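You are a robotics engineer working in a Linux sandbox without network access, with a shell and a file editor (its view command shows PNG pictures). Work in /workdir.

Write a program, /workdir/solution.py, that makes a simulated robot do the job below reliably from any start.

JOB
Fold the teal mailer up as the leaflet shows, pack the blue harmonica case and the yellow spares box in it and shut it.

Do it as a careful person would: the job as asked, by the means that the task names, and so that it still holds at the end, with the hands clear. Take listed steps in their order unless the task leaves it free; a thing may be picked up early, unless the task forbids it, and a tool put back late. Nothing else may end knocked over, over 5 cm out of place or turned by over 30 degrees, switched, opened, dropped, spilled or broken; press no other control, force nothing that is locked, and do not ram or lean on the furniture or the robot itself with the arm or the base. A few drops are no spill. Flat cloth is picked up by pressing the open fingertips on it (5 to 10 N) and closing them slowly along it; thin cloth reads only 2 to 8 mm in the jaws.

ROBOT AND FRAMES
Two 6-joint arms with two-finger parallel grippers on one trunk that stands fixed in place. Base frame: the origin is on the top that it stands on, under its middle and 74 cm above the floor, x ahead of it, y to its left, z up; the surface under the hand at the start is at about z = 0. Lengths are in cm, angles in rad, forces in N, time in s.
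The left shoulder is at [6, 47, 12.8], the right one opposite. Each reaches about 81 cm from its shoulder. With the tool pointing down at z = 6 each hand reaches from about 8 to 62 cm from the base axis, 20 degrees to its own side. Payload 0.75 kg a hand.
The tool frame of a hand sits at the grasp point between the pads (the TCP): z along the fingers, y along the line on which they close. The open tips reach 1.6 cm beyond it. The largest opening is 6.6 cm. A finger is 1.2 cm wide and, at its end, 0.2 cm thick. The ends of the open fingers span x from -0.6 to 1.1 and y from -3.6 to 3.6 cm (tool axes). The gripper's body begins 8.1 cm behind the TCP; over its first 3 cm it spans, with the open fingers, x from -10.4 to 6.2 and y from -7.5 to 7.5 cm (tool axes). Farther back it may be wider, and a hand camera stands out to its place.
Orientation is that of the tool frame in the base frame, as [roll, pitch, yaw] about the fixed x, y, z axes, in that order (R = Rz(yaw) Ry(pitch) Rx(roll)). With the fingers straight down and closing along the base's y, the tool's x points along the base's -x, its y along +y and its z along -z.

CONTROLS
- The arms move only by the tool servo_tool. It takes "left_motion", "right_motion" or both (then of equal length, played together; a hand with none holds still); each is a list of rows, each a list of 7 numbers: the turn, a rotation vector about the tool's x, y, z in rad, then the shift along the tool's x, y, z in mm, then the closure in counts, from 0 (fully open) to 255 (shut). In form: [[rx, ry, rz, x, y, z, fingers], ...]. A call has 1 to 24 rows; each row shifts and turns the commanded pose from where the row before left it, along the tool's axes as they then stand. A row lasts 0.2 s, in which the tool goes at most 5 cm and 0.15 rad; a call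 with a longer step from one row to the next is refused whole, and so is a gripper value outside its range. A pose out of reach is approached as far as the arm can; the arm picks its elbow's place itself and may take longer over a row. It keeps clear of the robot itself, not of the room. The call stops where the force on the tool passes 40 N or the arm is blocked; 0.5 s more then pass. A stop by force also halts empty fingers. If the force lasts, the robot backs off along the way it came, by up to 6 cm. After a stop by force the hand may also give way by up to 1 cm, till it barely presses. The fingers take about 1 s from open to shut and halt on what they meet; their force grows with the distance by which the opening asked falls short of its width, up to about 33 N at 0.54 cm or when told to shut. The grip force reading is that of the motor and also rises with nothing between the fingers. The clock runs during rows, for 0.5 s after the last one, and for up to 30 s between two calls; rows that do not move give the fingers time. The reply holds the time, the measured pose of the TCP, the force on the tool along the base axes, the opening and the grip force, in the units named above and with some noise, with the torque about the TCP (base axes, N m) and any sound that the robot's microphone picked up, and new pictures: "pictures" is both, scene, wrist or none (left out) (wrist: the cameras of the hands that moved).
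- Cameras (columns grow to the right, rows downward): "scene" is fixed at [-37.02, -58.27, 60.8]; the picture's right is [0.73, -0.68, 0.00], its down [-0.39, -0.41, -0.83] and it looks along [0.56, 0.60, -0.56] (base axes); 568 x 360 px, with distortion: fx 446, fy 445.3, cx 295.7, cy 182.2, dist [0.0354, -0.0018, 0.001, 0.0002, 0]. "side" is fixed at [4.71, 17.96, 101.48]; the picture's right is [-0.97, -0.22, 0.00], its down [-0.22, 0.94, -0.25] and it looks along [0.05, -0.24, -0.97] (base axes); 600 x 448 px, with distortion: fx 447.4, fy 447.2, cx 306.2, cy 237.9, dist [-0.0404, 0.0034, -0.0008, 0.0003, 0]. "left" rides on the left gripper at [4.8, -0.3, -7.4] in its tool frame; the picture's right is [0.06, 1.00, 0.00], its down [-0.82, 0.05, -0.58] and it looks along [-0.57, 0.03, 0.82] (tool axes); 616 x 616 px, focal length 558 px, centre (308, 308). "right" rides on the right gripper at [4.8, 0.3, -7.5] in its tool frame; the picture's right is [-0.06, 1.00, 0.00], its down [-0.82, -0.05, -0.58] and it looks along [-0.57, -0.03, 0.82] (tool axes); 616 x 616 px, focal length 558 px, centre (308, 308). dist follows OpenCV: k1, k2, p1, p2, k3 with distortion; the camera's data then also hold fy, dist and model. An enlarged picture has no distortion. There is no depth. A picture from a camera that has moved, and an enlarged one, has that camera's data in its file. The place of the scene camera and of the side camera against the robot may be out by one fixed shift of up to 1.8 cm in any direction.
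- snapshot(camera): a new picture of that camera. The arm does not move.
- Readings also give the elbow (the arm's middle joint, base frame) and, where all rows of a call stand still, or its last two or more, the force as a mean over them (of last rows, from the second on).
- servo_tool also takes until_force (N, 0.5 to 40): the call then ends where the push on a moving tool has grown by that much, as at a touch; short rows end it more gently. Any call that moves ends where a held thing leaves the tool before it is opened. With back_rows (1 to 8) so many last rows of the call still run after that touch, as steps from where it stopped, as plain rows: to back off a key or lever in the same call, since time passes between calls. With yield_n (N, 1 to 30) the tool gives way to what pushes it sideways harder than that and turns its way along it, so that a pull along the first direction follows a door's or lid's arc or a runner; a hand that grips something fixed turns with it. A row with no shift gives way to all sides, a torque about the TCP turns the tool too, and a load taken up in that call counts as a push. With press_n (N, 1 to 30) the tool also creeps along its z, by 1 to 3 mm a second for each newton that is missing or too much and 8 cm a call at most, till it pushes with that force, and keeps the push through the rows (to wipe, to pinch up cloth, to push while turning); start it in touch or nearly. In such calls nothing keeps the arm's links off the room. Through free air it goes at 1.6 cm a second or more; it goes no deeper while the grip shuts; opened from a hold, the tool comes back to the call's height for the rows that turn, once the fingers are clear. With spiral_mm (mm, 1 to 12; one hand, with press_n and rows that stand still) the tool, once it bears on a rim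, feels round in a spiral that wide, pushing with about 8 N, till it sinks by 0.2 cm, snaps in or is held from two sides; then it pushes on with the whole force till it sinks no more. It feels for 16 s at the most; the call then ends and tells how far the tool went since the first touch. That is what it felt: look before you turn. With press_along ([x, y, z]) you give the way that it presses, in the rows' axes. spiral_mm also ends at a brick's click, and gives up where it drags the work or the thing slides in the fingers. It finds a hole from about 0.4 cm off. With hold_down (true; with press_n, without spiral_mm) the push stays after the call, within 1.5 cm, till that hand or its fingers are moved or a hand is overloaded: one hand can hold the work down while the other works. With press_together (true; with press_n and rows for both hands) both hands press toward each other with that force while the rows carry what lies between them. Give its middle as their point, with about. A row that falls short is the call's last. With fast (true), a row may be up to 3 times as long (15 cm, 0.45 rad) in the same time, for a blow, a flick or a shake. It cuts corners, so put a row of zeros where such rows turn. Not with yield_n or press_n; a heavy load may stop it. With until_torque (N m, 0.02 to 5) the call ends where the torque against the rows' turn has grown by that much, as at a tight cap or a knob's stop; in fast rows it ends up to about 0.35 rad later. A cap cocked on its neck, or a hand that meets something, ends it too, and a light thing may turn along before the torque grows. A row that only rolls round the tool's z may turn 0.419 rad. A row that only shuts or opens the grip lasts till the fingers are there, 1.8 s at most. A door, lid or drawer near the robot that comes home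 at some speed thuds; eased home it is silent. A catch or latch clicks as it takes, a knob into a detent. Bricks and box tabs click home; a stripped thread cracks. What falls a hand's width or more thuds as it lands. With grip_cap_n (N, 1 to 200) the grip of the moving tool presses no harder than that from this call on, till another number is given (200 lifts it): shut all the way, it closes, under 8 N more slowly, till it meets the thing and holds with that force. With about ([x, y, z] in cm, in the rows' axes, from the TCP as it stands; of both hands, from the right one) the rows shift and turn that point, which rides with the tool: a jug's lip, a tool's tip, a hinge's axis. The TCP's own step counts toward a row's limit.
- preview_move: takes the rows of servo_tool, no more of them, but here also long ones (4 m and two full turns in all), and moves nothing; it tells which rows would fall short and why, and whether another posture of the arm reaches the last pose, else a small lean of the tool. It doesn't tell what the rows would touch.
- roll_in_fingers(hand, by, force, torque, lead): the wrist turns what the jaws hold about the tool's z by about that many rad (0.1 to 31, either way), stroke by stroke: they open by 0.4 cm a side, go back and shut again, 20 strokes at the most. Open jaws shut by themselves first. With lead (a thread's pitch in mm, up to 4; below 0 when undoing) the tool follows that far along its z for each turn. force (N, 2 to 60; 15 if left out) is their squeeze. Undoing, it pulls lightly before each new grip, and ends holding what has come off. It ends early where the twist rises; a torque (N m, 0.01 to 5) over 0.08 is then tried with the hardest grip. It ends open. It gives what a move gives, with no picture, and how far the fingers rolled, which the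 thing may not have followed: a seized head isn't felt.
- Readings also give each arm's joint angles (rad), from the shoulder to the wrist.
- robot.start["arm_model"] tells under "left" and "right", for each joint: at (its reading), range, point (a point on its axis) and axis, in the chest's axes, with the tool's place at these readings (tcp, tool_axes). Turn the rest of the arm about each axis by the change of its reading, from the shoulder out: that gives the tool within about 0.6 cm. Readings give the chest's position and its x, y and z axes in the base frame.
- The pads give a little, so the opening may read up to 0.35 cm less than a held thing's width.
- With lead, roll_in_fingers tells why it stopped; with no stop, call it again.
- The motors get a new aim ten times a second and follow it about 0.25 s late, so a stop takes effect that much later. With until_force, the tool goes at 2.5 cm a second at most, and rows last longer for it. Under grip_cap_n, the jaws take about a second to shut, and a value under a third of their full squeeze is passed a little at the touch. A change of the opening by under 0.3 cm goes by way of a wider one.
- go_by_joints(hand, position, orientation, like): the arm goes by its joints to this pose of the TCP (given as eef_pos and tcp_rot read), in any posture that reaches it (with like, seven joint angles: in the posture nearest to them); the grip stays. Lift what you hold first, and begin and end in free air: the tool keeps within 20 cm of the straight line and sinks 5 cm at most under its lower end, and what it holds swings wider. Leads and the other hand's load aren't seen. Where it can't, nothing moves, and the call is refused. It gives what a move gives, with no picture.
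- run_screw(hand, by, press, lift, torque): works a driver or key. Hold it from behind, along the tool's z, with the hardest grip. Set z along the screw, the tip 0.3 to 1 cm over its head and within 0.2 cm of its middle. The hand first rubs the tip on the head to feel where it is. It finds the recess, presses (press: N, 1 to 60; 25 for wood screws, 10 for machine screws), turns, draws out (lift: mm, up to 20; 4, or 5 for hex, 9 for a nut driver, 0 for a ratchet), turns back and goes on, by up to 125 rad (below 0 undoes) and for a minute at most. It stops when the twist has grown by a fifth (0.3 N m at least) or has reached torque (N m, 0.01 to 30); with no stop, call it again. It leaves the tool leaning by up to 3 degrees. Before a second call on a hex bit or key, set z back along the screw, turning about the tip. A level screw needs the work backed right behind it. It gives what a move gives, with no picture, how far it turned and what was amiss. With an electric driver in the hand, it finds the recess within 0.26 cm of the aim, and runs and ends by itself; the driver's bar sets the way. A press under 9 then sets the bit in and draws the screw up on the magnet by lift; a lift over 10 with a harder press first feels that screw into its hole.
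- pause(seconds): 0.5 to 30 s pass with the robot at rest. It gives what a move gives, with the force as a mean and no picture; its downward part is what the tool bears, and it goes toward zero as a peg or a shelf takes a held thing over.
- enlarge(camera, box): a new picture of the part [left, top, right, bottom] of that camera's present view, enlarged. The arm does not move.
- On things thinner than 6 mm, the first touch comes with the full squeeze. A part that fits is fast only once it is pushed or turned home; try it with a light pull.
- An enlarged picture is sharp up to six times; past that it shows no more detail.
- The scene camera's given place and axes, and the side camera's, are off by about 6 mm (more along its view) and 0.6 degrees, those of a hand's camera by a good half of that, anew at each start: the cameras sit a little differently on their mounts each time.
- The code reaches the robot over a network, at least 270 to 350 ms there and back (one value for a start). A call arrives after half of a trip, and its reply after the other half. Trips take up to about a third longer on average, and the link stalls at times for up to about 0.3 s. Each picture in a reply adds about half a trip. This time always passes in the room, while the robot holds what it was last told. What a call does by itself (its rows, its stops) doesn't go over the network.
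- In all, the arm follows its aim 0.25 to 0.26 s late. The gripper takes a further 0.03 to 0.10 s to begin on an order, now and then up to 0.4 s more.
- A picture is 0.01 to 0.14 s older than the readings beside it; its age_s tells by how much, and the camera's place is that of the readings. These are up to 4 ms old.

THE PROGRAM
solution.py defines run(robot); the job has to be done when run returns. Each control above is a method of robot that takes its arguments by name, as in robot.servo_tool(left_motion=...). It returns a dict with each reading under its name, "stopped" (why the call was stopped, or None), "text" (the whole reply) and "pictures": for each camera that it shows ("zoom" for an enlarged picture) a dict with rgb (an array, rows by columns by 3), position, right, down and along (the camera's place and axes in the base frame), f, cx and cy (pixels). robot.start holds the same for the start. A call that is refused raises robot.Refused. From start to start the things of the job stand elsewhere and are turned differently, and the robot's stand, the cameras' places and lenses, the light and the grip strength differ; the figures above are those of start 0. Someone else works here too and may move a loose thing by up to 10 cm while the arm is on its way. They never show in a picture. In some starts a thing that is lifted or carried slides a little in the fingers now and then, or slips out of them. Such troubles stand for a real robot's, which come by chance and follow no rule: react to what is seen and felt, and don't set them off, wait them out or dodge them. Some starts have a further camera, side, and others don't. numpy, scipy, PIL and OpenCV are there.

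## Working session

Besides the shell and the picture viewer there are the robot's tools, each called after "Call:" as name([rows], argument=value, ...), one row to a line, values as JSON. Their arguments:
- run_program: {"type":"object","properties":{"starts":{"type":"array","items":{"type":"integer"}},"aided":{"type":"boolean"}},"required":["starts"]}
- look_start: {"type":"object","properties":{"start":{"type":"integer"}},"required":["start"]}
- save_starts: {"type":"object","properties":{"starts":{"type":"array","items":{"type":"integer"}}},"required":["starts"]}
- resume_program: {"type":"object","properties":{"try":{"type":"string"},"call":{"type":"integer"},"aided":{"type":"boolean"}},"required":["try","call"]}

Start 0 reads:
clock: 0.0
left_eef_pos: [28.93, 1.67, 20.58]
left_tcp_rot: [3.127, -0.007, 3.14]
left_ft_force: [-0.6, 1.1, -0.6]
left_torque: [-0.04, -0.03, 0.03]
left_width: 6.61
left_grip_force: 0.1
left_joint angles: [1.103, 0.597, 0.0, 0.761, 0.0, 1.799, 1.1]
left_elbow: [15.81, 27.5, 34.3]
right_eef_pos: [32.43, -26.43, 26.55]
right_tcp_rot: [-3.135, -0.009, -3.14]
right_ft_force: [0.4, -0.4, -1.0]
right_torque: [0.02, -0.08, 0.0]
right_width: 6.61
right_grip_force: 0.1
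right_joint angles: [0.661, -0.068, 0.0, 1.525, 0.0, 1.696, 0.66]
right_elbow: [9.11, -44.62, 43.1]
chest position: [-0.0, -0.02, 12.81]
chest axes: [[1.0, 0.0, 0.0], [0.0, 1.0, 0.0], [0.0, 0.0, 1.0]]
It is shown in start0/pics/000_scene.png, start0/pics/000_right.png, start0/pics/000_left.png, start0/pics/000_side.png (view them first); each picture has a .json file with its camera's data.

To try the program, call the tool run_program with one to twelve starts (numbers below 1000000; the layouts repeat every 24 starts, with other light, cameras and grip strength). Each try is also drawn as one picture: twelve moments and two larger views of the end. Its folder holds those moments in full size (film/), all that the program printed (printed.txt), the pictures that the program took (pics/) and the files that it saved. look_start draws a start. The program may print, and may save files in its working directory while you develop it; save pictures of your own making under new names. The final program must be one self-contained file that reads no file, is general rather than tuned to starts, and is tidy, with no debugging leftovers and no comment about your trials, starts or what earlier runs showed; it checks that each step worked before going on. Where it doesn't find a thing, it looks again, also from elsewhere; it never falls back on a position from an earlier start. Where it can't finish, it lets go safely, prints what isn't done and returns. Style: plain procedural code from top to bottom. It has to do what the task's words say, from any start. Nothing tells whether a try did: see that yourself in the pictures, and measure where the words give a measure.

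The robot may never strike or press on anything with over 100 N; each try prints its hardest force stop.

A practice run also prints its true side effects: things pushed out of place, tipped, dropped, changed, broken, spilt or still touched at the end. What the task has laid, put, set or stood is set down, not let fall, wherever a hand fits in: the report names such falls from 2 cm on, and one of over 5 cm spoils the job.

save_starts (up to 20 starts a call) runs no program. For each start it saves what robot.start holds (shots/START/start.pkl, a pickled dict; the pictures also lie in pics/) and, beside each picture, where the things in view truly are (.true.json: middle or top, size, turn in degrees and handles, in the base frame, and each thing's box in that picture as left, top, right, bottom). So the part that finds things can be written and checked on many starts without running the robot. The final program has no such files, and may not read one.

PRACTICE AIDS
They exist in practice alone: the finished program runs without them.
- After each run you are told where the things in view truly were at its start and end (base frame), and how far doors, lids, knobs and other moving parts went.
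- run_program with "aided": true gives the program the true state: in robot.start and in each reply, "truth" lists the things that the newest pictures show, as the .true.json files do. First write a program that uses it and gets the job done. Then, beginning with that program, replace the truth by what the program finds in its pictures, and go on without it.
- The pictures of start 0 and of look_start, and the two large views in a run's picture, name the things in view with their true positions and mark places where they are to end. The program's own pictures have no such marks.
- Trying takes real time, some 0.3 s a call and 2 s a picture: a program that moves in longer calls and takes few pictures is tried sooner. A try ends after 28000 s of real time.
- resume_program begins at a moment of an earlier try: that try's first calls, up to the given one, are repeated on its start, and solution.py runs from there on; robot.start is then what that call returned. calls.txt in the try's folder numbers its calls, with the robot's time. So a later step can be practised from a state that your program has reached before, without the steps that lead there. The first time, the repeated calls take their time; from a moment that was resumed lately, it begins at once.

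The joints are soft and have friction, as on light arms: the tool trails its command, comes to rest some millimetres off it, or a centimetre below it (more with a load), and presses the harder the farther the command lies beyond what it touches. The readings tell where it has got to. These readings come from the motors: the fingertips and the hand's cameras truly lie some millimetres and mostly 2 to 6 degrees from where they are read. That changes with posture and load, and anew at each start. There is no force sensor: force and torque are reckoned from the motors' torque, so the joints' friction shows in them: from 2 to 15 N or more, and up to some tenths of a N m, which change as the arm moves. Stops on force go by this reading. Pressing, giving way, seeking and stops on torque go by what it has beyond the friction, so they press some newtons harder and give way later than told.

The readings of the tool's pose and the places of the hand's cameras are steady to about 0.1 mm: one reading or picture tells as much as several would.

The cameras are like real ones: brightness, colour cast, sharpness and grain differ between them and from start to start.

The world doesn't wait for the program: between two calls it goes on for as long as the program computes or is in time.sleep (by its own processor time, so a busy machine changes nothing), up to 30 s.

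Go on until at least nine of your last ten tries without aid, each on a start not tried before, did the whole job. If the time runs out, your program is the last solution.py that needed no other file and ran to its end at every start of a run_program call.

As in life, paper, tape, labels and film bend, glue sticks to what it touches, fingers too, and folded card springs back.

```bash
cd /workdir && ls -laR . | head -50 && cat start0/pics/*.json; nproc; free -g
```

```text
.:
total 16
drwxr-xr-x  4 agent agent 4096 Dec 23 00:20 .
drwxr-xr-x 22 root  root  4096 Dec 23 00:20 ..
drwxr-xr-x  2 agent agent 4096 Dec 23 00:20 pics
drwxr-xr-x  3 agent agent 4096 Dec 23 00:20 start0

./pics:
total 8
drwxr-xr-x 2 agent agent 4096 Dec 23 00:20 .
drwxr-xr-x 4 agent agent 4096 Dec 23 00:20 ..

./start0:
total 12
drwxr-xr-x 3 agent agent 4096 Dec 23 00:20 .
drwxr-xr-x 4 agent agent 4096 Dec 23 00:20 ..
drwxr-xr-x 2 agent agent 4096 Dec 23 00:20 pics

./start0/pics:
total 1548
drwxr-xr-x 2 agent agent   4096 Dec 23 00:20 .
drwxr-xr-x 3 agent agent   4096 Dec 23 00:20 ..
-rw-r--r-- 1 agent agent    191 Jan  1  1970 000_left.json
-rw-r--r-- 1 agent agent 363947 Jan  1  1970 000_left.png
-rw-r--r-- 1 agent agent    198 Jan  1  1970 000_right.json
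-rw-r--r-- 1 agent agent 472967 Jan  1  1970 000_right.png
-rw-r--r-- 1 agent agent    273 Jan  1  1970 000_scene.json
-rw-r--r-- 1 agent agent 334320 Jan  1  1970 000_scene.png
-rw-r--r-- 1 agent agent    275 Jan  1  1970 000_side.json
-rw-r--r-- 1 agent agent 382295 Jan  1  1970 000_side.png
{"position": [24.2, 1.27, 28.1], "right": [-0.0575, 0.9982, 0.0151], "down": [0.8203, 0.0387, 0.5707], "along": [0.5692, 0.0452, -0.821], "f": 558.0, "cx": 308.0, "cy": 308.0, "age_s": 0.025}{"position": [27.72, -26.15, 34.11], "right": [0.0583, 0.9983, -0.0073], "down": [0.8212, -0.0439, 0.5689], "along": [0.5676, -0.0392, -0.8224], "f": 558.0, "cx": 308.0, "cy": 308.0, "age_s": 0.038}{"position": [-37.02, -58.27, 60.8], "right": [0.7296, -0.6839, 0.0], "down": [-0.3859, -0.4117, -0.8256], "along": [0.5646, 0.6023, -0.5642], "f": 446.0, "cx": 295.7, "cy": 182.2, "fy": 445.3, "dist": [0.0354, -0.0018, 0.001, 0.0002, 0], "model": "radial", "age_s": 0.048}{"position": [4.71, 17.96, 101.48], "right": [-0.9748, -0.2233, 0.0], "down": [-0.2164, 0.9449, -0.2455], "along": [0.0548, -0.2393, -0.9694], "f": 447.4, "cx": 306.2, "cy": 237.9, "fy": 447.2, "dist": [-0.0404, 0.0034, -0.0008, 0.0003, 0], "model": "radial", "age_s": 0.041}2
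               total        used        free      shared  buff/cache   available
Mem:               3           0           3           0           0           3
Swap:              0           0           0
```

View /workdir/start0/pics/000_scene.png

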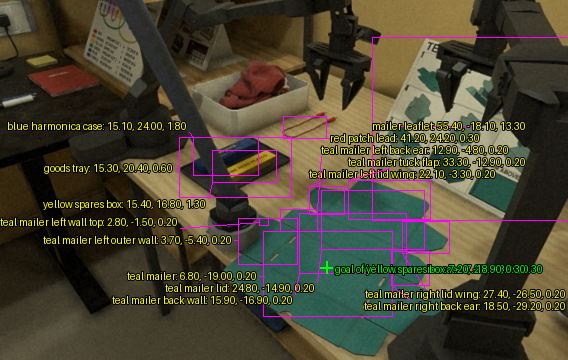

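View /workdir/start0/pics/000_side.png

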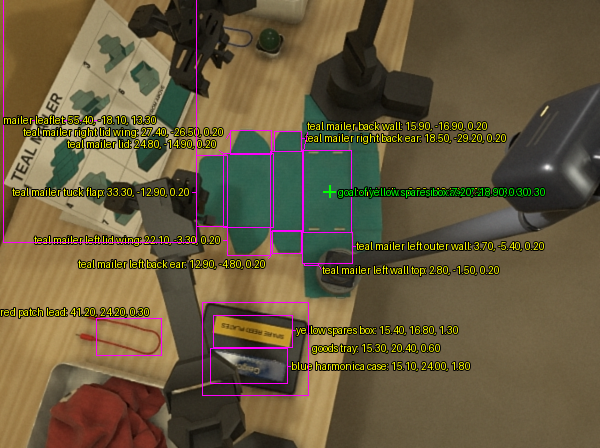

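View /workdir/start0/pics/000_left.png

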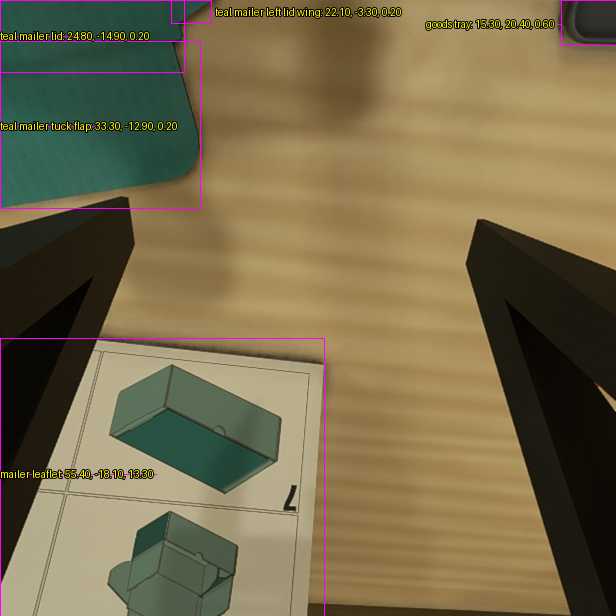

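View /workdir/start0/pics/000_right.png

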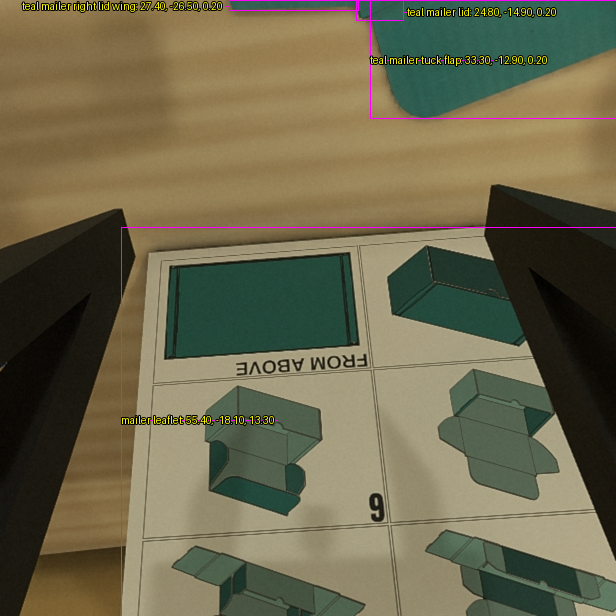

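Call:
save_starts(starts=[0,1,2,3,4,5,6,7,8,9,10,11,12,13,14,15,16,17,18,19])

```text
shots/0: start.pkl, pics/000_scene.true.json, pics/000_right.true.json, pics/000_left.true.json, pics/000_side.true.json
shots/1: start.pkl, pics/000_scene.true.json, pics/000_right.true.json, pics/000_left.true.json, pics/000_side.true.json
shots/2: start.pkl, pics/000_scene.true.json, pics/000_right.true.json, pics/000_left.true.json, pics/000_side.true.json
shots/3: start.pkl, pics/000_scene.true.json, pics/000_right.true.json, pics/000_left.true.json, pics/000_side.true.json
shots/4: start.pkl, pics/000_scene.true.json, pics/000_right.true.json, pics/000_left.true.json, pics/000_side.true.json
shots/5: start.pkl, pics/000_scene.true.json, pics/000_right.true.json, pics/000_left.true.json, pics/000_side.true.json
shots/6: start.pkl, pics/000_scene.true.json, pics/000_right.true.json, pics/000_left.true.json, pics/000_side.true.json
shots/7: start.pkl, pics/000_scene.true.json, pics/000_right.true.json, pics/000_left.true.json, pics/000_side.true.json
shots/8: start.pkl, pics/000_scene.true.json, pics/000_right.true.json, pics/000_left.true.json, pics/000_side.true.json
shots/9: start.pkl, pics/000_scene.true.json, pics/000_right.true.json, pics/000_left.true.json, pics/000_side.true.json
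shots/10: start.pkl, pics/000_scene.true.json, pics/000_right.true.json, pics/000_left.true.json, pics/000_side.true.json
shots/11: start.pkl, pics/000_scene.true.json, pics/000_right.true.json, pics/000_left.true.json, pics/000_side.true.json
shots/12: start.pkl, pics/000_scene.true.json, pics/000_right.true.json, pics/000_left.true.json, pics/000_side.true.json
shots/13: start.pkl, pics/000_scene.true.json, pics/000_right.true.json, pics/000_left.true.json, pics/000_side.true.json
shots/14: start.pkl, pics/000_scene.true.json, pics/000_right.true.json, pics/000_left.true.json, pics/000_side.true.json
shots/15: start.pkl, pics/000_scene.true.json, pics/000_right.true.json, pics/000_left.true.json, pics/000_side.true.json
shots/16: start.pkl, pics/000_scene.true.json, pics/000_right.true.json, pics/000_left.true.json, pics/000_side.true.json
shots/17: start.pkl, pics/000_scene.true.json, pics/000_right.true.json, pics/000_left.true.json, pics/000_side.true.json
shots/18: start.pkl, pics/000_scene.true.json, pics/000_right.true.json, pics/000_left.true.json, pics/000_side.true.json
shots/19: start.pkl, pics/000_scene.true.json, pics/000_right.true.json, pics/000_left.true.json, pics/000_side.true.json
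```

Call:
save_starts(starts=[20,21,22,23])

```text
shots/20: start.pkl, pics/000_scene.true.json, pics/000_right.true.json, pics/000_left.true.json, pics/000_side.true.json
shots/21: start.pkl, pics/000_scene.true.json, pics/000_right.true.json, pics/000_left.true.json, pics/000_side.true.json
shots/22: start.pkl, pics/000_scene.true.json, pics/000_right.true.json, pics/000_left.true.json, pics/000_side.true.json
shots/23: start.pkl, pics/000_scene.true.json, pics/000_right.true.json, pics/000_left.true.json, pics/000_side.true.json
```

```bash
cd /workdir && ls -R shots/0; cat shots/0/pics/000_side.true.json | python3 -m json.tool | head -150; python3 -c "
import pickle
d=pickle.load(open('shots/0/start.pkl','rb'))
for k,v in d.items():
    if k=='pictures':
        for c,p in v.items(): print(c,{a:(b if a!='rgb' else b.shape) for a,b in p.items()})
    else: print(k,v)
"; pip list 2>/dev/null
```

```text
shots/0:
pics
start.pkl

shots/0/pics:
000_left.json
000_left.png
000_left.true.json
000_right.json
000_right.png
000_right.true.json
000_scene.json
000_scene.png
000_scene.true.json
000_side.json
000_side.png
000_side.true.json
{
    "time_s": 0.0,
    "things": [
        {
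            "name": "teal mailer",
            "centre": [
                6.8,
                -19.0,
                0.2
            ],
            "size": [
                20.6,
                11.3,
                0.3
            ],
            "yaw": -77.0,
            "tilt": 0,
            "foot_top_z": [
                0.0,
                0.3
            ],
            "box": [
                302,
                150,
                351,
                232
            ]
        },
        {
            "name": "blue harmonica case",
            "centre": [
                15.1,
                24.0,
                1.8
            ],
            "size": [
                17.0,
                4.0,
                2.8
            ],
            "yaw": 2.0,
            "tilt": 0,
            "foot_top_z": [
                0.4,
                3.2
            ],
            "box": [
                210,
                348,
                287,
                383
            ]
        },
        {
            "name": "teal mailer inside",
            "top": [
                7.2,
                -18.9,
                0.3
            ],
            "size": [
                16.2,
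                8.6
            ],
            "yaw": -77.0
        },
        {
            "name": "yellow spares box",
            "centre": [
                15.4,
                16.8,
                1.3
            ],
            "size": [
                16.8,
                3.8,
                1.8
            ],
            "yaw": 2.0,
            "tilt": 0,
            "foot_top_z": [
                0.4,
                2.2
            ],
            "box": [
                213,
                315,
                292,
                347
            ]
        },
        {
            "name": "teal mailer left lid wing",
            "centre": [
                22.1,
                -3.3,
                0.2
            ],
            "handles": [
                [
                    22.4,
                    -0.2,
                    0.2
                ]
            ],
            "moves": "turns",
            "axis": [
                0.97,
                0.22,
                0.0
            ],
            "pivot": [
                22.6,
                -6.0,
                0.2
            ],
            "now": 0.0,
            "shut_open": [
                90.0,
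                0.0
            ],
            "box": [
                227,
                227,
                270,
                255
            ]
        },
        {
            "name": "teal mailer tuck flap",
            "centre": [
                33.3,
                -12.9,
                0.2
            ],
            "handles": [
                [
                    35.8,
                    -12.4,
                    0.2
                ]
            ],
            "moves": "turns",
            "axis": [
                0.22,
                -0.97,
                0.0
            ],
            "pivot": [
                30.1,
stopped None
text clock: 0.0
left_eef_pos: [28.93, 1.67, 20.58]
left_tcp_rot: [3.127, -0.007, 3.14]
left_ft_force: [-0.6, 1.1, -0.6]
left_torque: [-0.04, -0.03, 0.03]
left_width: 6.61
left_grip_force: 0.1
left_joint angles: [1.103, 0.597, 0.0, 0.761, 0.0, 1.799, 1.1]
left_elbow: [15.81, 27.5, 34.3]
right_eef_pos: [32.43, -26.43, 26.55]
right_tcp_rot: [-3.135, -0.009, -3.14]
right_ft_force: [0.4, -0.4, -1.0]
right_torque: [0.02, -0.08, 0.0]
right_width: 6.61
right_grip_force: 0.1
right_joint angles: [0.661, -0.068, 0.0, 1.525, 0.0, 1.696, 0.66]
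right_elbow: [9.11, -44.62, 43.1]
chest position: [-0.0, -0.02, 12.81]
chest axes: [[1.0, 0.0, 0.0], [0.0, 1.0, 0.0], [0.0, 0.0, 1.0]]
clock 0.0
left_eef_pos [28.93, 1.67, 20.58]
left_tcp_rot [3.127, -0.007, 3.14]
left_ft_force [-0.6, 1.1, -0.6]
left_torque [-0.04, -0.03, 0.03]
left_width 6.61
left_grip_force 0.1
left_joint angles [1.103, 0.597, 0.0, 0.761, 0.0, 1.799, 1.1]
left_elbow [15.81, 27.5, 34.3]
right_eef_pos [32.43, -26.43, 26.55]
right_tcp_rot [-3.135, -0.009, -3.14]
right_ft_force [0.4, -0.4, -1.0]
right_torque [0.02, -0.08, 0.0]
right_width 6.61
right_grip_force 0.1
right_joint angles [0.661, -0.068, 0.0, 1.525, 0.0, 1.696, 0.66]
right_elbow [9.11, -44.62, 43.1]
chest position [-0.0, -0.02, 12.81]
chest axes [[1.0, 0.0, 0.0], [0.0, 1.0, 0.0], [0.0, 0.0, 1.0]]
scene {'position': array([-37.02, -58.27,  60.8 ]), 'right': array([ 0.7296, -0.6839,  0.    ]), 'down': array([-0.3859, -0.4117, -0.8256]), 'along': array([ 0.5646,  0.6023, -0.5642]), 'f': 446.0, 'cx': 295.7, 'cy': 182.2, 'fy': 445.3, 'dist': array([ 0.0354, -0.0018,  0.001 ,  0.0002,  0.    ]), 'model': 'radial', 'age_s': 0.048, 'rgb': (360, 568, 3)}
right {'position': array([ 27.72, -26.15,  34.11]), 'right': array([ 0.0583,  0.9983, -0.0073]), 'down': array([ 0.8212, -0.0439,  0.5689]), 'along': array([ 0.5676, -0.0392, -0.8224]), 'f': 558.0, 'cx': 308.0, 'cy': 308.0, 'age_s': 0.038, 'rgb': (616, 616, 3)}
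left {'position': array([24.2 ,  1.27, 28.1 ]), 'right': array([-0.0575,  0.9982,  0.0151]), 'down': array([0.8203, 0.0387, 0.5707]), 'along': array([ 0.5692,  0.0452, -0.821 ]), 'f': 558.0, 'cx': 308.0, 'cy': 308.0, 'age_s': 0.025, 'rgb': (616, 616, 3)}
side {'position': array([  4.71,  17.96, 101.48]), 'right': array([-0.9748, -0.2233,  0.    ]), 'down': array([-0.2164,  0.9449, -0.2455]), 'along': array([ 0.0548, -0.2393, -0.9694]), 'f': 447.4, 'cx': 306.2, 'cy': 237.9, 'fy': 447.2, 'dist': array([-0.0404,  0.0034, -0.0008,  0.0003,  0.    ]), 'model': 'radial', 'age_s': 0.041, 'rgb': (448, 600, 3)}
arm_model {'left': {'at': [1.10235, 0.59778, 0.0, 0.76131, 0.00017, 1.79856, 1.09938], 'range': [[-3.05433, 3.05433], [-1.81514, 1.22173], [0.0, 0.0], [0.03491, 3.10669], [-3.05433, 3.05433], [-1.8326, 2.19911], [-3.05433, 3.05433]], 'point': [[6.0, 47.0, -4.8], [6.0, 47.0, 0.0], [6.0, 47.0, 0.0], [15.84, 27.54, 21.45], [24.67, 10.1, 25.66], [29.09, 1.37, 27.76], [29.01, 1.52, 17.29]], 'axis': [[0.0, 0.0, -1.0], [0.8923, 0.4515, 0.0], [0.0, 0.0, 0.0], [0.8923, 0.4515, 0.0], [-0.4414, 0.8723, -0.2102], [0.8923, 0.4514, -0.0001], [0.0073, -0.0142, 0.9999]], 'slides': [False, False, False, False, False, False, False], 'tcp': [28.95, 1.66, 7.79], 'tool_axes': [[-1.0, 0.0022, 0.0066], [0.0023, 0.9999, 0.0142], [-0.0066, 0.0142, -0.9999]]}, 'right': {'at': [0.66148, -0.06772, 0.0, 1.52542, 0.0, 1.69559, 0.65939], 'range': [[-3.05433, 3.05433], [-1.81514, 1.22173], [0.0, 0.0], [0.03491, 3.10669], [-3.05433, 3.05433], [-1.8326, 2.19911], [-3.05433, 3.05433]], 'point': [[6.0, -47.0, -4.8], [6.0, -47.0, 0.0], [6.0, -47.0, 0.0], [9.09, -44.6, 30.34], [24.77, -32.39, 32.59], [32.61, -26.29, 33.72], [32.51, -26.36, 23.25]], 'axis': [[0.0, 0.0, 1.0], [-0.6142, 0.7891, 0.0], [0.0, 0.0, 0.0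], [-0.6142, 0.7891, 0.0], [0.7841, 0.6103, 0.1128], [-0.6142, 0.7891, -0.0001], [-0.0093, -0.0073, -0.9999]], 'slides': [False, False, False, False, False, False, False], 'tcp': [32.43, -26.43, 13.75], 'tool_axes': [[-1.0, -0.0012, 0.0085], [-0.0013, 1.0, -0.0073], [-0.0085, -0.0073, -0.9999]]}}
```

```bash
cd /workdir && python3 -c "
import json,glob
for s in [0]:
    seen={}
    for f in glob.glob(f'shots/{s}/pics/*.true.json'):
        for t in json.load(open(f))['things']:
            t.pop('box',None); seen[t['name']]=t
    for k in sorted(seen): print(seen[k])
import pickle
for s in range(24):
    seen={}
    for f in glob.glob(f'shots/{s}/pics/*.true.json'):
        for t in json.load(open(f))['things']:
            t.pop('box',None); seen[t['name']]=t
    d=pickle.load(open(f'shots/{s}/start.pkl','rb'))
    print(s, [(k[:10],seen[k]['centre'],seen[k]['size'],seen[k]['yaw']) for k in ['teal mailer','blue harmonica case','yellow spares box','goods tray'] if k in seen])
    print('   ',[k for k in seen if not k.startswith('teal')], d['left_eef_pos'],d['right_eef_pos'],d['chest position'])
"; python3 -c "import sys;print(sys.version)"; python3 -c "
import pkgutil
print([m.name for m in pkgutil.iter_modules() if 'site-packages' in str(m.module_finder) or 'dist-packages' in str(m.module_finder)])"; which gcc g++ cc
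```

```text
{'name': 'blue harmonica case', 'centre': [15.1, 24.0, 1.8], 'size': [17.0, 4.0, 2.8], 'yaw': 2.0, 'tilt': 0, 'foot_top_z': [0.4, 3.2]}
{'name': 'goods tray', 'centre': [15.3, 20.4, 0.6], 'size': [16.0, 23.0, 1.2], 'yaw': -88.0, 'tilt': 0, 'foot_top_z': [0.0, 1.2]}
{'name': 'mailer leaflet', 'centre': [55.4, -18.1, 13.3], 'size': [42.0, 19.3, 26.5], 'yaw': -94.0, 'tilt': 0, 'foot_top_z': [0.0, 26.5]}
{'name': 'red patch lead', 'centre': [41.2, 24.2, 0.3], 'corners': [[35.6, 26.1, 0.2], [35.4, 22.6, 0.2], [48.6, 21.8, 0.6], [48.6, 26.4, 0.6]], 'top_z': 0.6}
{'name': 'teal mailer', 'centre': [6.8, -19.0, 0.2], 'size': [20.6, 11.3, 0.3], 'yaw': -77.0, 'tilt': 0, 'foot_top_z': [0.0, 0.3]}
{'name': 'teal mailer back wall', 'centre': [15.9, -16.9, 0.2], 'moves': 'turns', 'axis': [0.22, -0.97, 0.0], 'pivot': [12.3, -17.8, 0.2], 'now': -0.0, 'shut_open': [90.0, 0.0]}
{'name': 'teal mailer inside', 'top': [7.2, -18.9, 0.3], 'size': [16.2, 8.6], 'yaw': -77.0}
{'name': 'teal mailer left back ear', 'centre': [12.9, -4.8, 0.2], 'handles': [[12.1, -3.0, 0.2]], 'moves': 'turns', 'axis': [0.97, 0.22, 0.0], 'pivot': [13.7, -7.2, 0.2], 'now': 0.0, 'shut_open': [90.0, 0.0]}
{'name': 'teal mailer left lid wing', 'centre': [22.1, -3.3, 0.2], 'handles': [[22.4, -0.2, 0.2]], 'moves': 'turns', 'axis': [0.97, 0.22, 0.0], 'pivot': [22.6, -6.0, 0.2], 'now': 0.0, 'shut_open': [90.0, 0.0]}
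{'name': 'teal mailer left outer wall', 'centre': [3.7, -5.4, 0.2], 'moves': 'turns', 'axis': [0.97, 0.22, 0.0], 'pivot': [4.5, -8.9, 0.2], 'now': -0.0, 'shut_open': [90.0, 0.0]}
{'name': 'teal mailer left wall top', 'centre': [2.8, -1.5, 0.2], 'moves': 'turns', 'axis': [0.97, 0.22, 0.0], 'pivot': [2.9, -1.8, 0.2], 'now': 0.0, 'shut_open': [90.0, 0.0]}
{'name': 'teal mailer lid', 'centre': [24.8, -14.9, 0.2], 'moves': 'turns', 'axis': [0.22, -0.97, 0.0], 'pivot': [19.4, -16.1, 0.2], 'now': -0.0, 'shut_open': [90.0, 0.0]}
{'name': 'teal mailer right back ear', 'centre': [18.5, -29.2, 0.2], 'handles': [[18.6, -31.1, 0.2]], 'moves': 'turns', 'axis': [-0.97, -0.22, 0.0], 'pivot': [18.2, -26.7, 0.2], 'now': 0.0, 'shut_open': [90.0, 0.0]}
{'name': 'teal mailer right lid wing', 'centre': [27.4, -26.5, 0.2], 'handles': [[29.1, -29.1, 0.2]], 'moves': 'turns', 'axis': [-0.97, -0.22, 0.0], 'pivot': [26.7, -23.9, 0.2], 'now': 0.0, 'shut_open': [90.0, 0.0]}
{'name': 'teal mailer tuck flap', 'centre': [33.3, -12.9, 0.2], 'handles': [[35.8, -12.4, 0.2]], 'moves': 'turns', 'axis': [0.22, -0.97, 0.0], 'pivot': [30.1, -13.7, 0.2], 'now': -0.0, 'shut_open': [90.0, 0.0]}
{'name': 'yellow spares box', 'centre': [15.4, 16.8, 1.3], 'size': [16.8, 3.8, 1.8], 'yaw': 2.0, 'tilt': 0, 'foot_top_z': [0.4, 2.2]}
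0 [('teal maile', [6.8, -19.0, 0.2], [20.6, 11.3, 0.3], -77.0), ('blue harmo', [15.1, 24.0, 1.8], [17.0, 4.0, 2.8], 2.0), ('yellow spa', [15.4, 16.8, 1.3], [16.8, 3.8, 1.8], 2.0), ('goods tray', [15.3, 20.4, 0.6], [16.0, 23.0, 1.2], -88.0)]
    ['blue harmonica case', 'yellow spares box', 'mailer leaflet', 'goods tray', 'red patch lead'] [28.93, 1.67, 20.58] [32.43, -26.43, 26.55] [-0.0, -0.02, 12.81]
1 [('teal maile', [5.3, -17.5, 0.2], [20.6, 11.3, 0.3], -75.0), ('blue harmo', [7.8, 24.4, 1.8], [17.0, 4.0, 2.8], 1.0), ('yellow spa', [7.9, 17.2, 1.3], [16.8, 3.8, 1.8], 1.0)]
    ['blue harmonica case', 'yellow spares box', 'red patch lead', 'red plug', 'mailer leaflet'] [34.94, 5.77, 20.52] [32.82, -25.92, 27.3] [0.0, -0.01, 12.81]
2 [('teal maile', [5.2, -18.7, 0.2], [20.6, 11.3, 0.3], -89.0), ('blue harmo', [18.2, 23.7, 1.8], [17.0, 4.0, 2.8], -1.0), ('yellow spa', [18.0, 16.5, 1.3], [16.8, 3.8, 1.8], -1.0), ('goods tray', [18.1, 20.1, 0.6], [16.0, 23.0, 1.2], -91.0)]
    ['blue harmonica case', 'yellow spares box', 'red patch lead', 'goods tray', 'red plug', 'mailer leaflet'] [34.82, 6.61, 20.66] [28.59, -20.89, 29.89] [0.01, -0.01, 12.8]
3 [('teal maile', [8.8, -18.4, 0.2], [20.6, 11.3, 0.3], -90.0), ('blue harmo', [6.7, 24.2, 1.8], [17.0, 4.0, 2.8], 3.0), ('yellow spa', [7.0, 17.0, 1.3], [16.8, 3.8, 1.8], 3.0)]
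    ['blue harmonica case', 'yellow spares box', 'mailer leaflet', 'red patch lead', 'red plug'] [35.19, 4.38, 20.54] [35.54, -29.84, 29.31] [-0.01, -0.0, 12.79]
4 [('teal maile', [11.0, -18.4, 0.2], [20.6, 11.3, 0.3], -93.0), ('blue harmo', [12.3, 27.1, 1.8], [17.0, 4.0, 2.8], -75.0), ('yellow spa', [5.3, 25.2, 1.3], [16.8, 3.8, 1.8], -75.0)]
    ['blue harmonica case', 'yellow spares box', 'mailer leaflet', 'red patch lead', 'red plug'] [33.69, 10.94, 20.71] [37.54, -18.49, 20.7] [-0.01, -0.0, 12.8]
5 [('teal maile', [13.3, -13.6, 0.2], [20.6, 11.3, 0.3], -101.0), ('blue harmo', [14.0, 24.6, 1.8], [17.0, 4.0, 2.8], 0.0), ('yellow spa', [14.0, 17.4, 1.3], [16.8, 3.8, 1.8], 0.0), ('goods tray', [14.0, 21.0, 0.6], [16.0, 23.0, 1.2], -90.0)]
    ['blue harmonica case', 'yellow spares box', 'red patch lead', 'goods tray'] [30.83, 17.46, 26.25] [26.67, -11.42, 27.0] [0.0, -0.02, 12.8]
6 [('teal maile', [12.6, -20.5, 0.2], [20.6, 11.3, 0.3], -127.0), ('blue harmo', [8.1, 26.2, 1.8], [17.0, 4.0, 2.8], -1.0), ('yellow spa', [7.9, 19.0, 1.3], [16.8, 3.8, 1.8], -1.0)]
    ['blue harmonica case', 'yellow spares box', 'mailer leaflet', 'red patch lead'] [29.0, 1.21, 20.58] [34.08, -24.36, 26.63] [0.01, -0.0, 12.78]
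7 [('teal maile', [6.5, -17.9, 0.2], [20.6, 11.3, 0.3], -71.0), ('blue harmo', [8.1, 23.8, 1.8], [17.0, 4.0, 2.8], -7.0), ('yellow spa', [7.3, 16.6, 1.3], [16.8, 3.8, 1.8], -7.0)]
    ['blue harmonica case', 'yellow spares box', 'mailer leaflet', 'red patch lead', 'red plug'] [35.16, 4.49, 20.62] [30.57, -28.66, 30.5] [0.03, 0.0, 12.8]
8 [('teal maile', [10.0, -18.7, 0.2], [20.6, 11.3, 0.3], -60.0), ('blue harmo', [13.8, 27.0, 1.8], [17.0, 4.0, 2.8], -78.0), ('yellow spa', [6.8, 25.4, 1.3], [16.8, 3.8, 1.8], -78.0)]
    ['blue harmonica case', 'yellow spares box', 'red patch lead', 'mailer leaflet', 'red plug'] [33.05, 12.76, 20.68] [31.78, -15.59, 20.75] [-0.01, 0.0, 12.81]
9 [('teal maile', [12.3, -14.1, 0.2], [20.6, 11.3, 0.3], -93.0), ('blue harmo', [12.8, 26.3, 1.8], [17.0, 4.0, 2.8], -109.0), ('yellow spa', [6.0, 28.7, 1.3], [16.8, 3.8, 1.8], -109.0)]
    ['blue harmonica case', 'yellow spares box', 'mailer leaflet', 'red patch lead'] [27.93, 21.88, 31.18] [34.68, -7.14, 20.64] [-0.01, -0.01, 12.8]
10 [('teal maile', [6.3, -16.3, 0.2], [20.6, 11.3, 0.3], -92.0), ('blue harmo', [8.7, 24.0, 1.8], [17.0, 4.0, 2.8], -103.0), ('yellow spa', [1.6, 25.6, 1.3], [16.8, 3.8, 1.8], -103.0)]
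    ['blue harmonica case', 'yellow spares box', 'mailer leaflet', 'red patch lead', 'red plug'] [33.12, 12.62, 24.91] [33.84, -10.31, 20.73] [0.02, 0.0, 12.78]
11 [('teal maile', [12.6, -20.1, 0.2], [20.6, 11.3, 0.3], -87.0), ('blue harmo', [7.7, 25.2, 1.8], [17.0, 4.0, 2.8], 91.0), ('yellow spa', [14.9, 25.3, 1.3], [16.8, 3.8, 1.8], 91.0)]
    ['blue harmonica case', 'yellow spares box', 'red patch lead', 'mailer leaflet'] [28.43, 6.0, 26.55] [28.42, -21.13, 31.39] [-0.02, 0.01, 12.81]
12 [('teal maile', [10.3, -16.6, 0.2], [20.6, 11.3, 0.3], -100.0), ('blue harmo', [13.0, 24.1, 1.8], [17.0, 4.0, 2.8], 1.0), ('yellow spa', [13.1, 16.9, 1.3], [16.8, 3.8, 1.8], 1.0), ('goods tray', [13.0, 20.5, 0.6], [16.0, 23.0, 1.2], -89.0)]
    ['blue harmonica case', 'yellow spares box', 'red patch lead', 'red plug', 'goods tray'] [33.38, 11.92, 20.73] [29.92, -19.03, 26.88] [0.0, 0.02, 12.81]
13 [('teal maile', [7.2, -17.5, 0.2], [20.6, 11.3, 0.3], -111.0), ('blue harmo', [12.1, 22.8, 1.8], [17.0, 4.0, 2.8], -104.0), ('yellow spa', [5.1, 24.6, 1.3], [16.8, 3.8, 1.8], -104.0)]
    ['blue harmonica case', 'yellow spares box', 'mailer leaflet', 'red patch lead'] [34.63, 7.42, 20.65] [31.43, -16.36, 25.12] [0.01, 0.01, 12.8]
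14 [('teal maile', [7.6, -18.4, 0.2], [20.6, 11.3, 0.3], -112.0), ('blue harmo', [14.8, 24.6, 1.8], [17.0, 4.0, 2.8], 1.0), ('yellow spa', [15.0, 17.4, 1.3], [16.8, 3.8, 1.8], 1.0), ('goods tray', [14.9, 21.0, 0.6], [16.0, 23.0, 1.2], -89.0)]
    ['blue harmonica case', 'yellow spares box', 'red patch lead', 'red plug', 'mailer leaflet', 'goods tray'] [34.51, 7.84, 20.64] [29.98, -18.82, 25.61] [-0.01, 0.01, 12.8]
15 [('teal maile', [9.0, -19.5, 0.2], [20.6, 11.3, 0.3], -88.0), ('blue harmo', [7.5, 22.0, 1.8], [17.0, 4.0, 2.8], -180.0), ('yellow spa', [7.5, 29.2, 1.3], [16.8, 3.8, 1.8], -180.0)]
    ['blue harmonica case', 'yellow spares box', 'mailer leaflet', 'red patch lead', 'red plug'] [35.07, 5.22, 20.57] [36.15, -21.06, 23.32] [-0.01, -0.01, 12.8]
16 [('teal maile', [9.4, -19.7, 0.2], [20.6, 11.3, 0.3], -115.0), ('blue harmo', [13.3, 24.4, 1.8], [17.0, 4.0, 2.8], -1.0), ('yellow spa', [13.1, 17.2, 1.3], [16.8, 3.8, 1.8], -1.0)]
    ['blue harmonica case', 'yellow spares box', 'trackball ball', 'mailer leaflet', 'blue patch lead', 'blue plug', 'small white dish'] [28.56, 5.24, 26.54] [39.91, -33.94, 23.08] [-0.01, 0.01, 12.8]
17 [('teal maile', [10.1, -19.8, 0.2], [20.6, 11.3, 0.3], -74.0), ('blue harmo', [10.7, 24.2, 1.8], [17.0, 4.0, 2.8], 2.0), ('yellow spa', [11.0, 17.0, 1.3], [16.8, 3.8, 1.8], 2.0)]
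    ['blue harmonica case', 'yellow spares box', 'mailer leaflet'] [28.99, 1.31, 20.66] [32.79, -25.98, 26.78] [0.01, 0.01, 12.79]
18 [('teal maile', [11.7, -17.0, 0.2], [20.6, 11.3, 0.3], -68.0), ('blue harmo', [16.6, 15.4, 1.8], [17.0, 4.0, 2.8], 172.0), ('yellow spa', [17.6, 22.6, 1.3], [16.8, 3.8, 1.8], 172.0), ('goods tray', [17.1, 19.0, 0.6], [16.0, 23.0, 1.2], 82.0)]
    ['blue harmonica case', 'yellow spares box', 'red patch lead', 'mailer leaflet', 'goods tray', 'red plug'] [34.8, 6.57, 20.54] [33.94, -24.52, 25.64] [-0.02, -0.01, 12.79]
19 [('teal maile', [11.0, -16.4, 0.2], [20.6, 11.3, 0.3], -84.0), ('blue harmo', [8.4, 33.5, 1.8], [17.0, 4.0, 2.8], 5.0), ('yellow spa', [9.0, 26.3, 1.3], [16.8, 3.8, 1.8], 5.0)]
    ['blue harmonica case', 'yellow spares box', 'mailer leaflet', 'red patch lead', 'red t-shirt'] [28.74, 20.74, 29.69] [34.02, -9.84, 23.81] [0.02, -0.0, 12.79]
20 [('teal maile', [5.5, -19.9, 0.2], [20.6, 11.3, 0.3], -76.0), ('blue harmo', [4.7, 17.6, 1.8], [17.0, 4.0, 2.8], -180.0), ('yellow spa', [4.6, 24.8, 1.3], [16.8, 3.8, 1.8], -180.0)]
    ['blue harmonica case', 'yellow spares box', 'blue patch lead', 'trackball ball', 'mailer leaflet', 'blue plug', 'small white dish', 'green t-shirt'] [28.99, -1.16, 20.76] [34.18, -47.57, 25.44] [-0.0, -0.01, 12.79]
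21 [('teal maile', [11.9, -18.1, 0.2], [20.6, 11.3, 0.3], -79.0), ('blue harmo', [8.6, 22.3, 1.8], [17.0, 4.0, 2.8], 177.0), ('yellow spa', [9.0, 29.5, 1.3], [16.8, 3.8, 1.8], 177.0), ('goods tray', [8.8, 25.9, 0.6], [16.0, 23.0, 1.2], 87.0)]
    ['blue harmonica case', 'yellow spares box', 'red patch lead', 'red plug', 'mailer leaflet', 'goods tray'] [32.46, 14.21, 23.68] [31.0, -17.18, 28.23] [-0.01, -0.0, 12.8]
22 [('teal maile', [2.3, -19.6, 0.2], [20.6, 11.3, 0.3], -67.0), ('blue harmo', [6.5, 27.7, 1.8], [17.0, 4.0, 2.8], -61.0), ('yellow spa', [0.1, 24.3, 1.3], [16.8, 3.8, 1.8], -61.0)]
    ['blue harmonica case', 'yellow spares box', 'red t-shirt', 'white tub', 'blue plug', 'blue patch lead', 'trackball ball', 'small white dish', 'red plug', 'red patch lead', 'green t-shirt'] [39.63, 46.99, 20.51] [39.55, -46.94, 20.48] [-0.01, -0.01, 12.8]
23 [('teal maile', [12.8, -19.2, 0.2], [20.6, 11.3, 0.3], -128.0), ('blue harmo', [9.5, 24.9, 1.8], [17.0, 4.0, 2.8], -83.0), ('yellow spa', [2.3, 23.9, 1.3], [16.8, 3.8, 1.8], -83.0)]
    ['blue harmonica case', 'yellow spares box', 'red patch lead', 'mailer leaflet', 'red plug'] [34.18, 9.34, 23.02] [30.91, -17.24, 24.27] [0.01, -0.02, 12.79]
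3.13.15 (main, Aug  5 2026, 12:25:43) [GCC 15.3.0]
['OpenGL', 'PIL', 'absl', 'etils', 'fsspec', 'glfw', 'importlib_resources', 'mujoco', 'numpy', 'scipy', 'typing_extensions', 'zipp']which: no gcc in (/usr/local/sbin:/usr/local/bin:/usr/sbin:/usr/bin:/sbin:/bin)
which: no g++ in (/usr/local/sbin:/usr/local/bin:/usr/sbin:/usr/bin:/sbin:/bin)
which: no cc in (/usr/local/sbin:/usr/local/bin:/usr/sbin:/usr/bin:/sbin:/bin)
```

```bash
cd /workdir && mkdir -p v && python3 -c "
from PIL import Image
for cam,(w,h) in [('side',(600,448)),('scene',(568,360))]:
  for b in range(2):
    im=Image.new('RGB',(w*3,h*4))
    for i in range(12):
        s=b*12+i
        im.paste(Image.open(f'shots/{s}/pics/000_{cam}.png').resize((w,h)),((i%3)*w,(i//3)*h))
    im.save(f'v/{cam}{b}.png')
"
```

```text
(no output)
```

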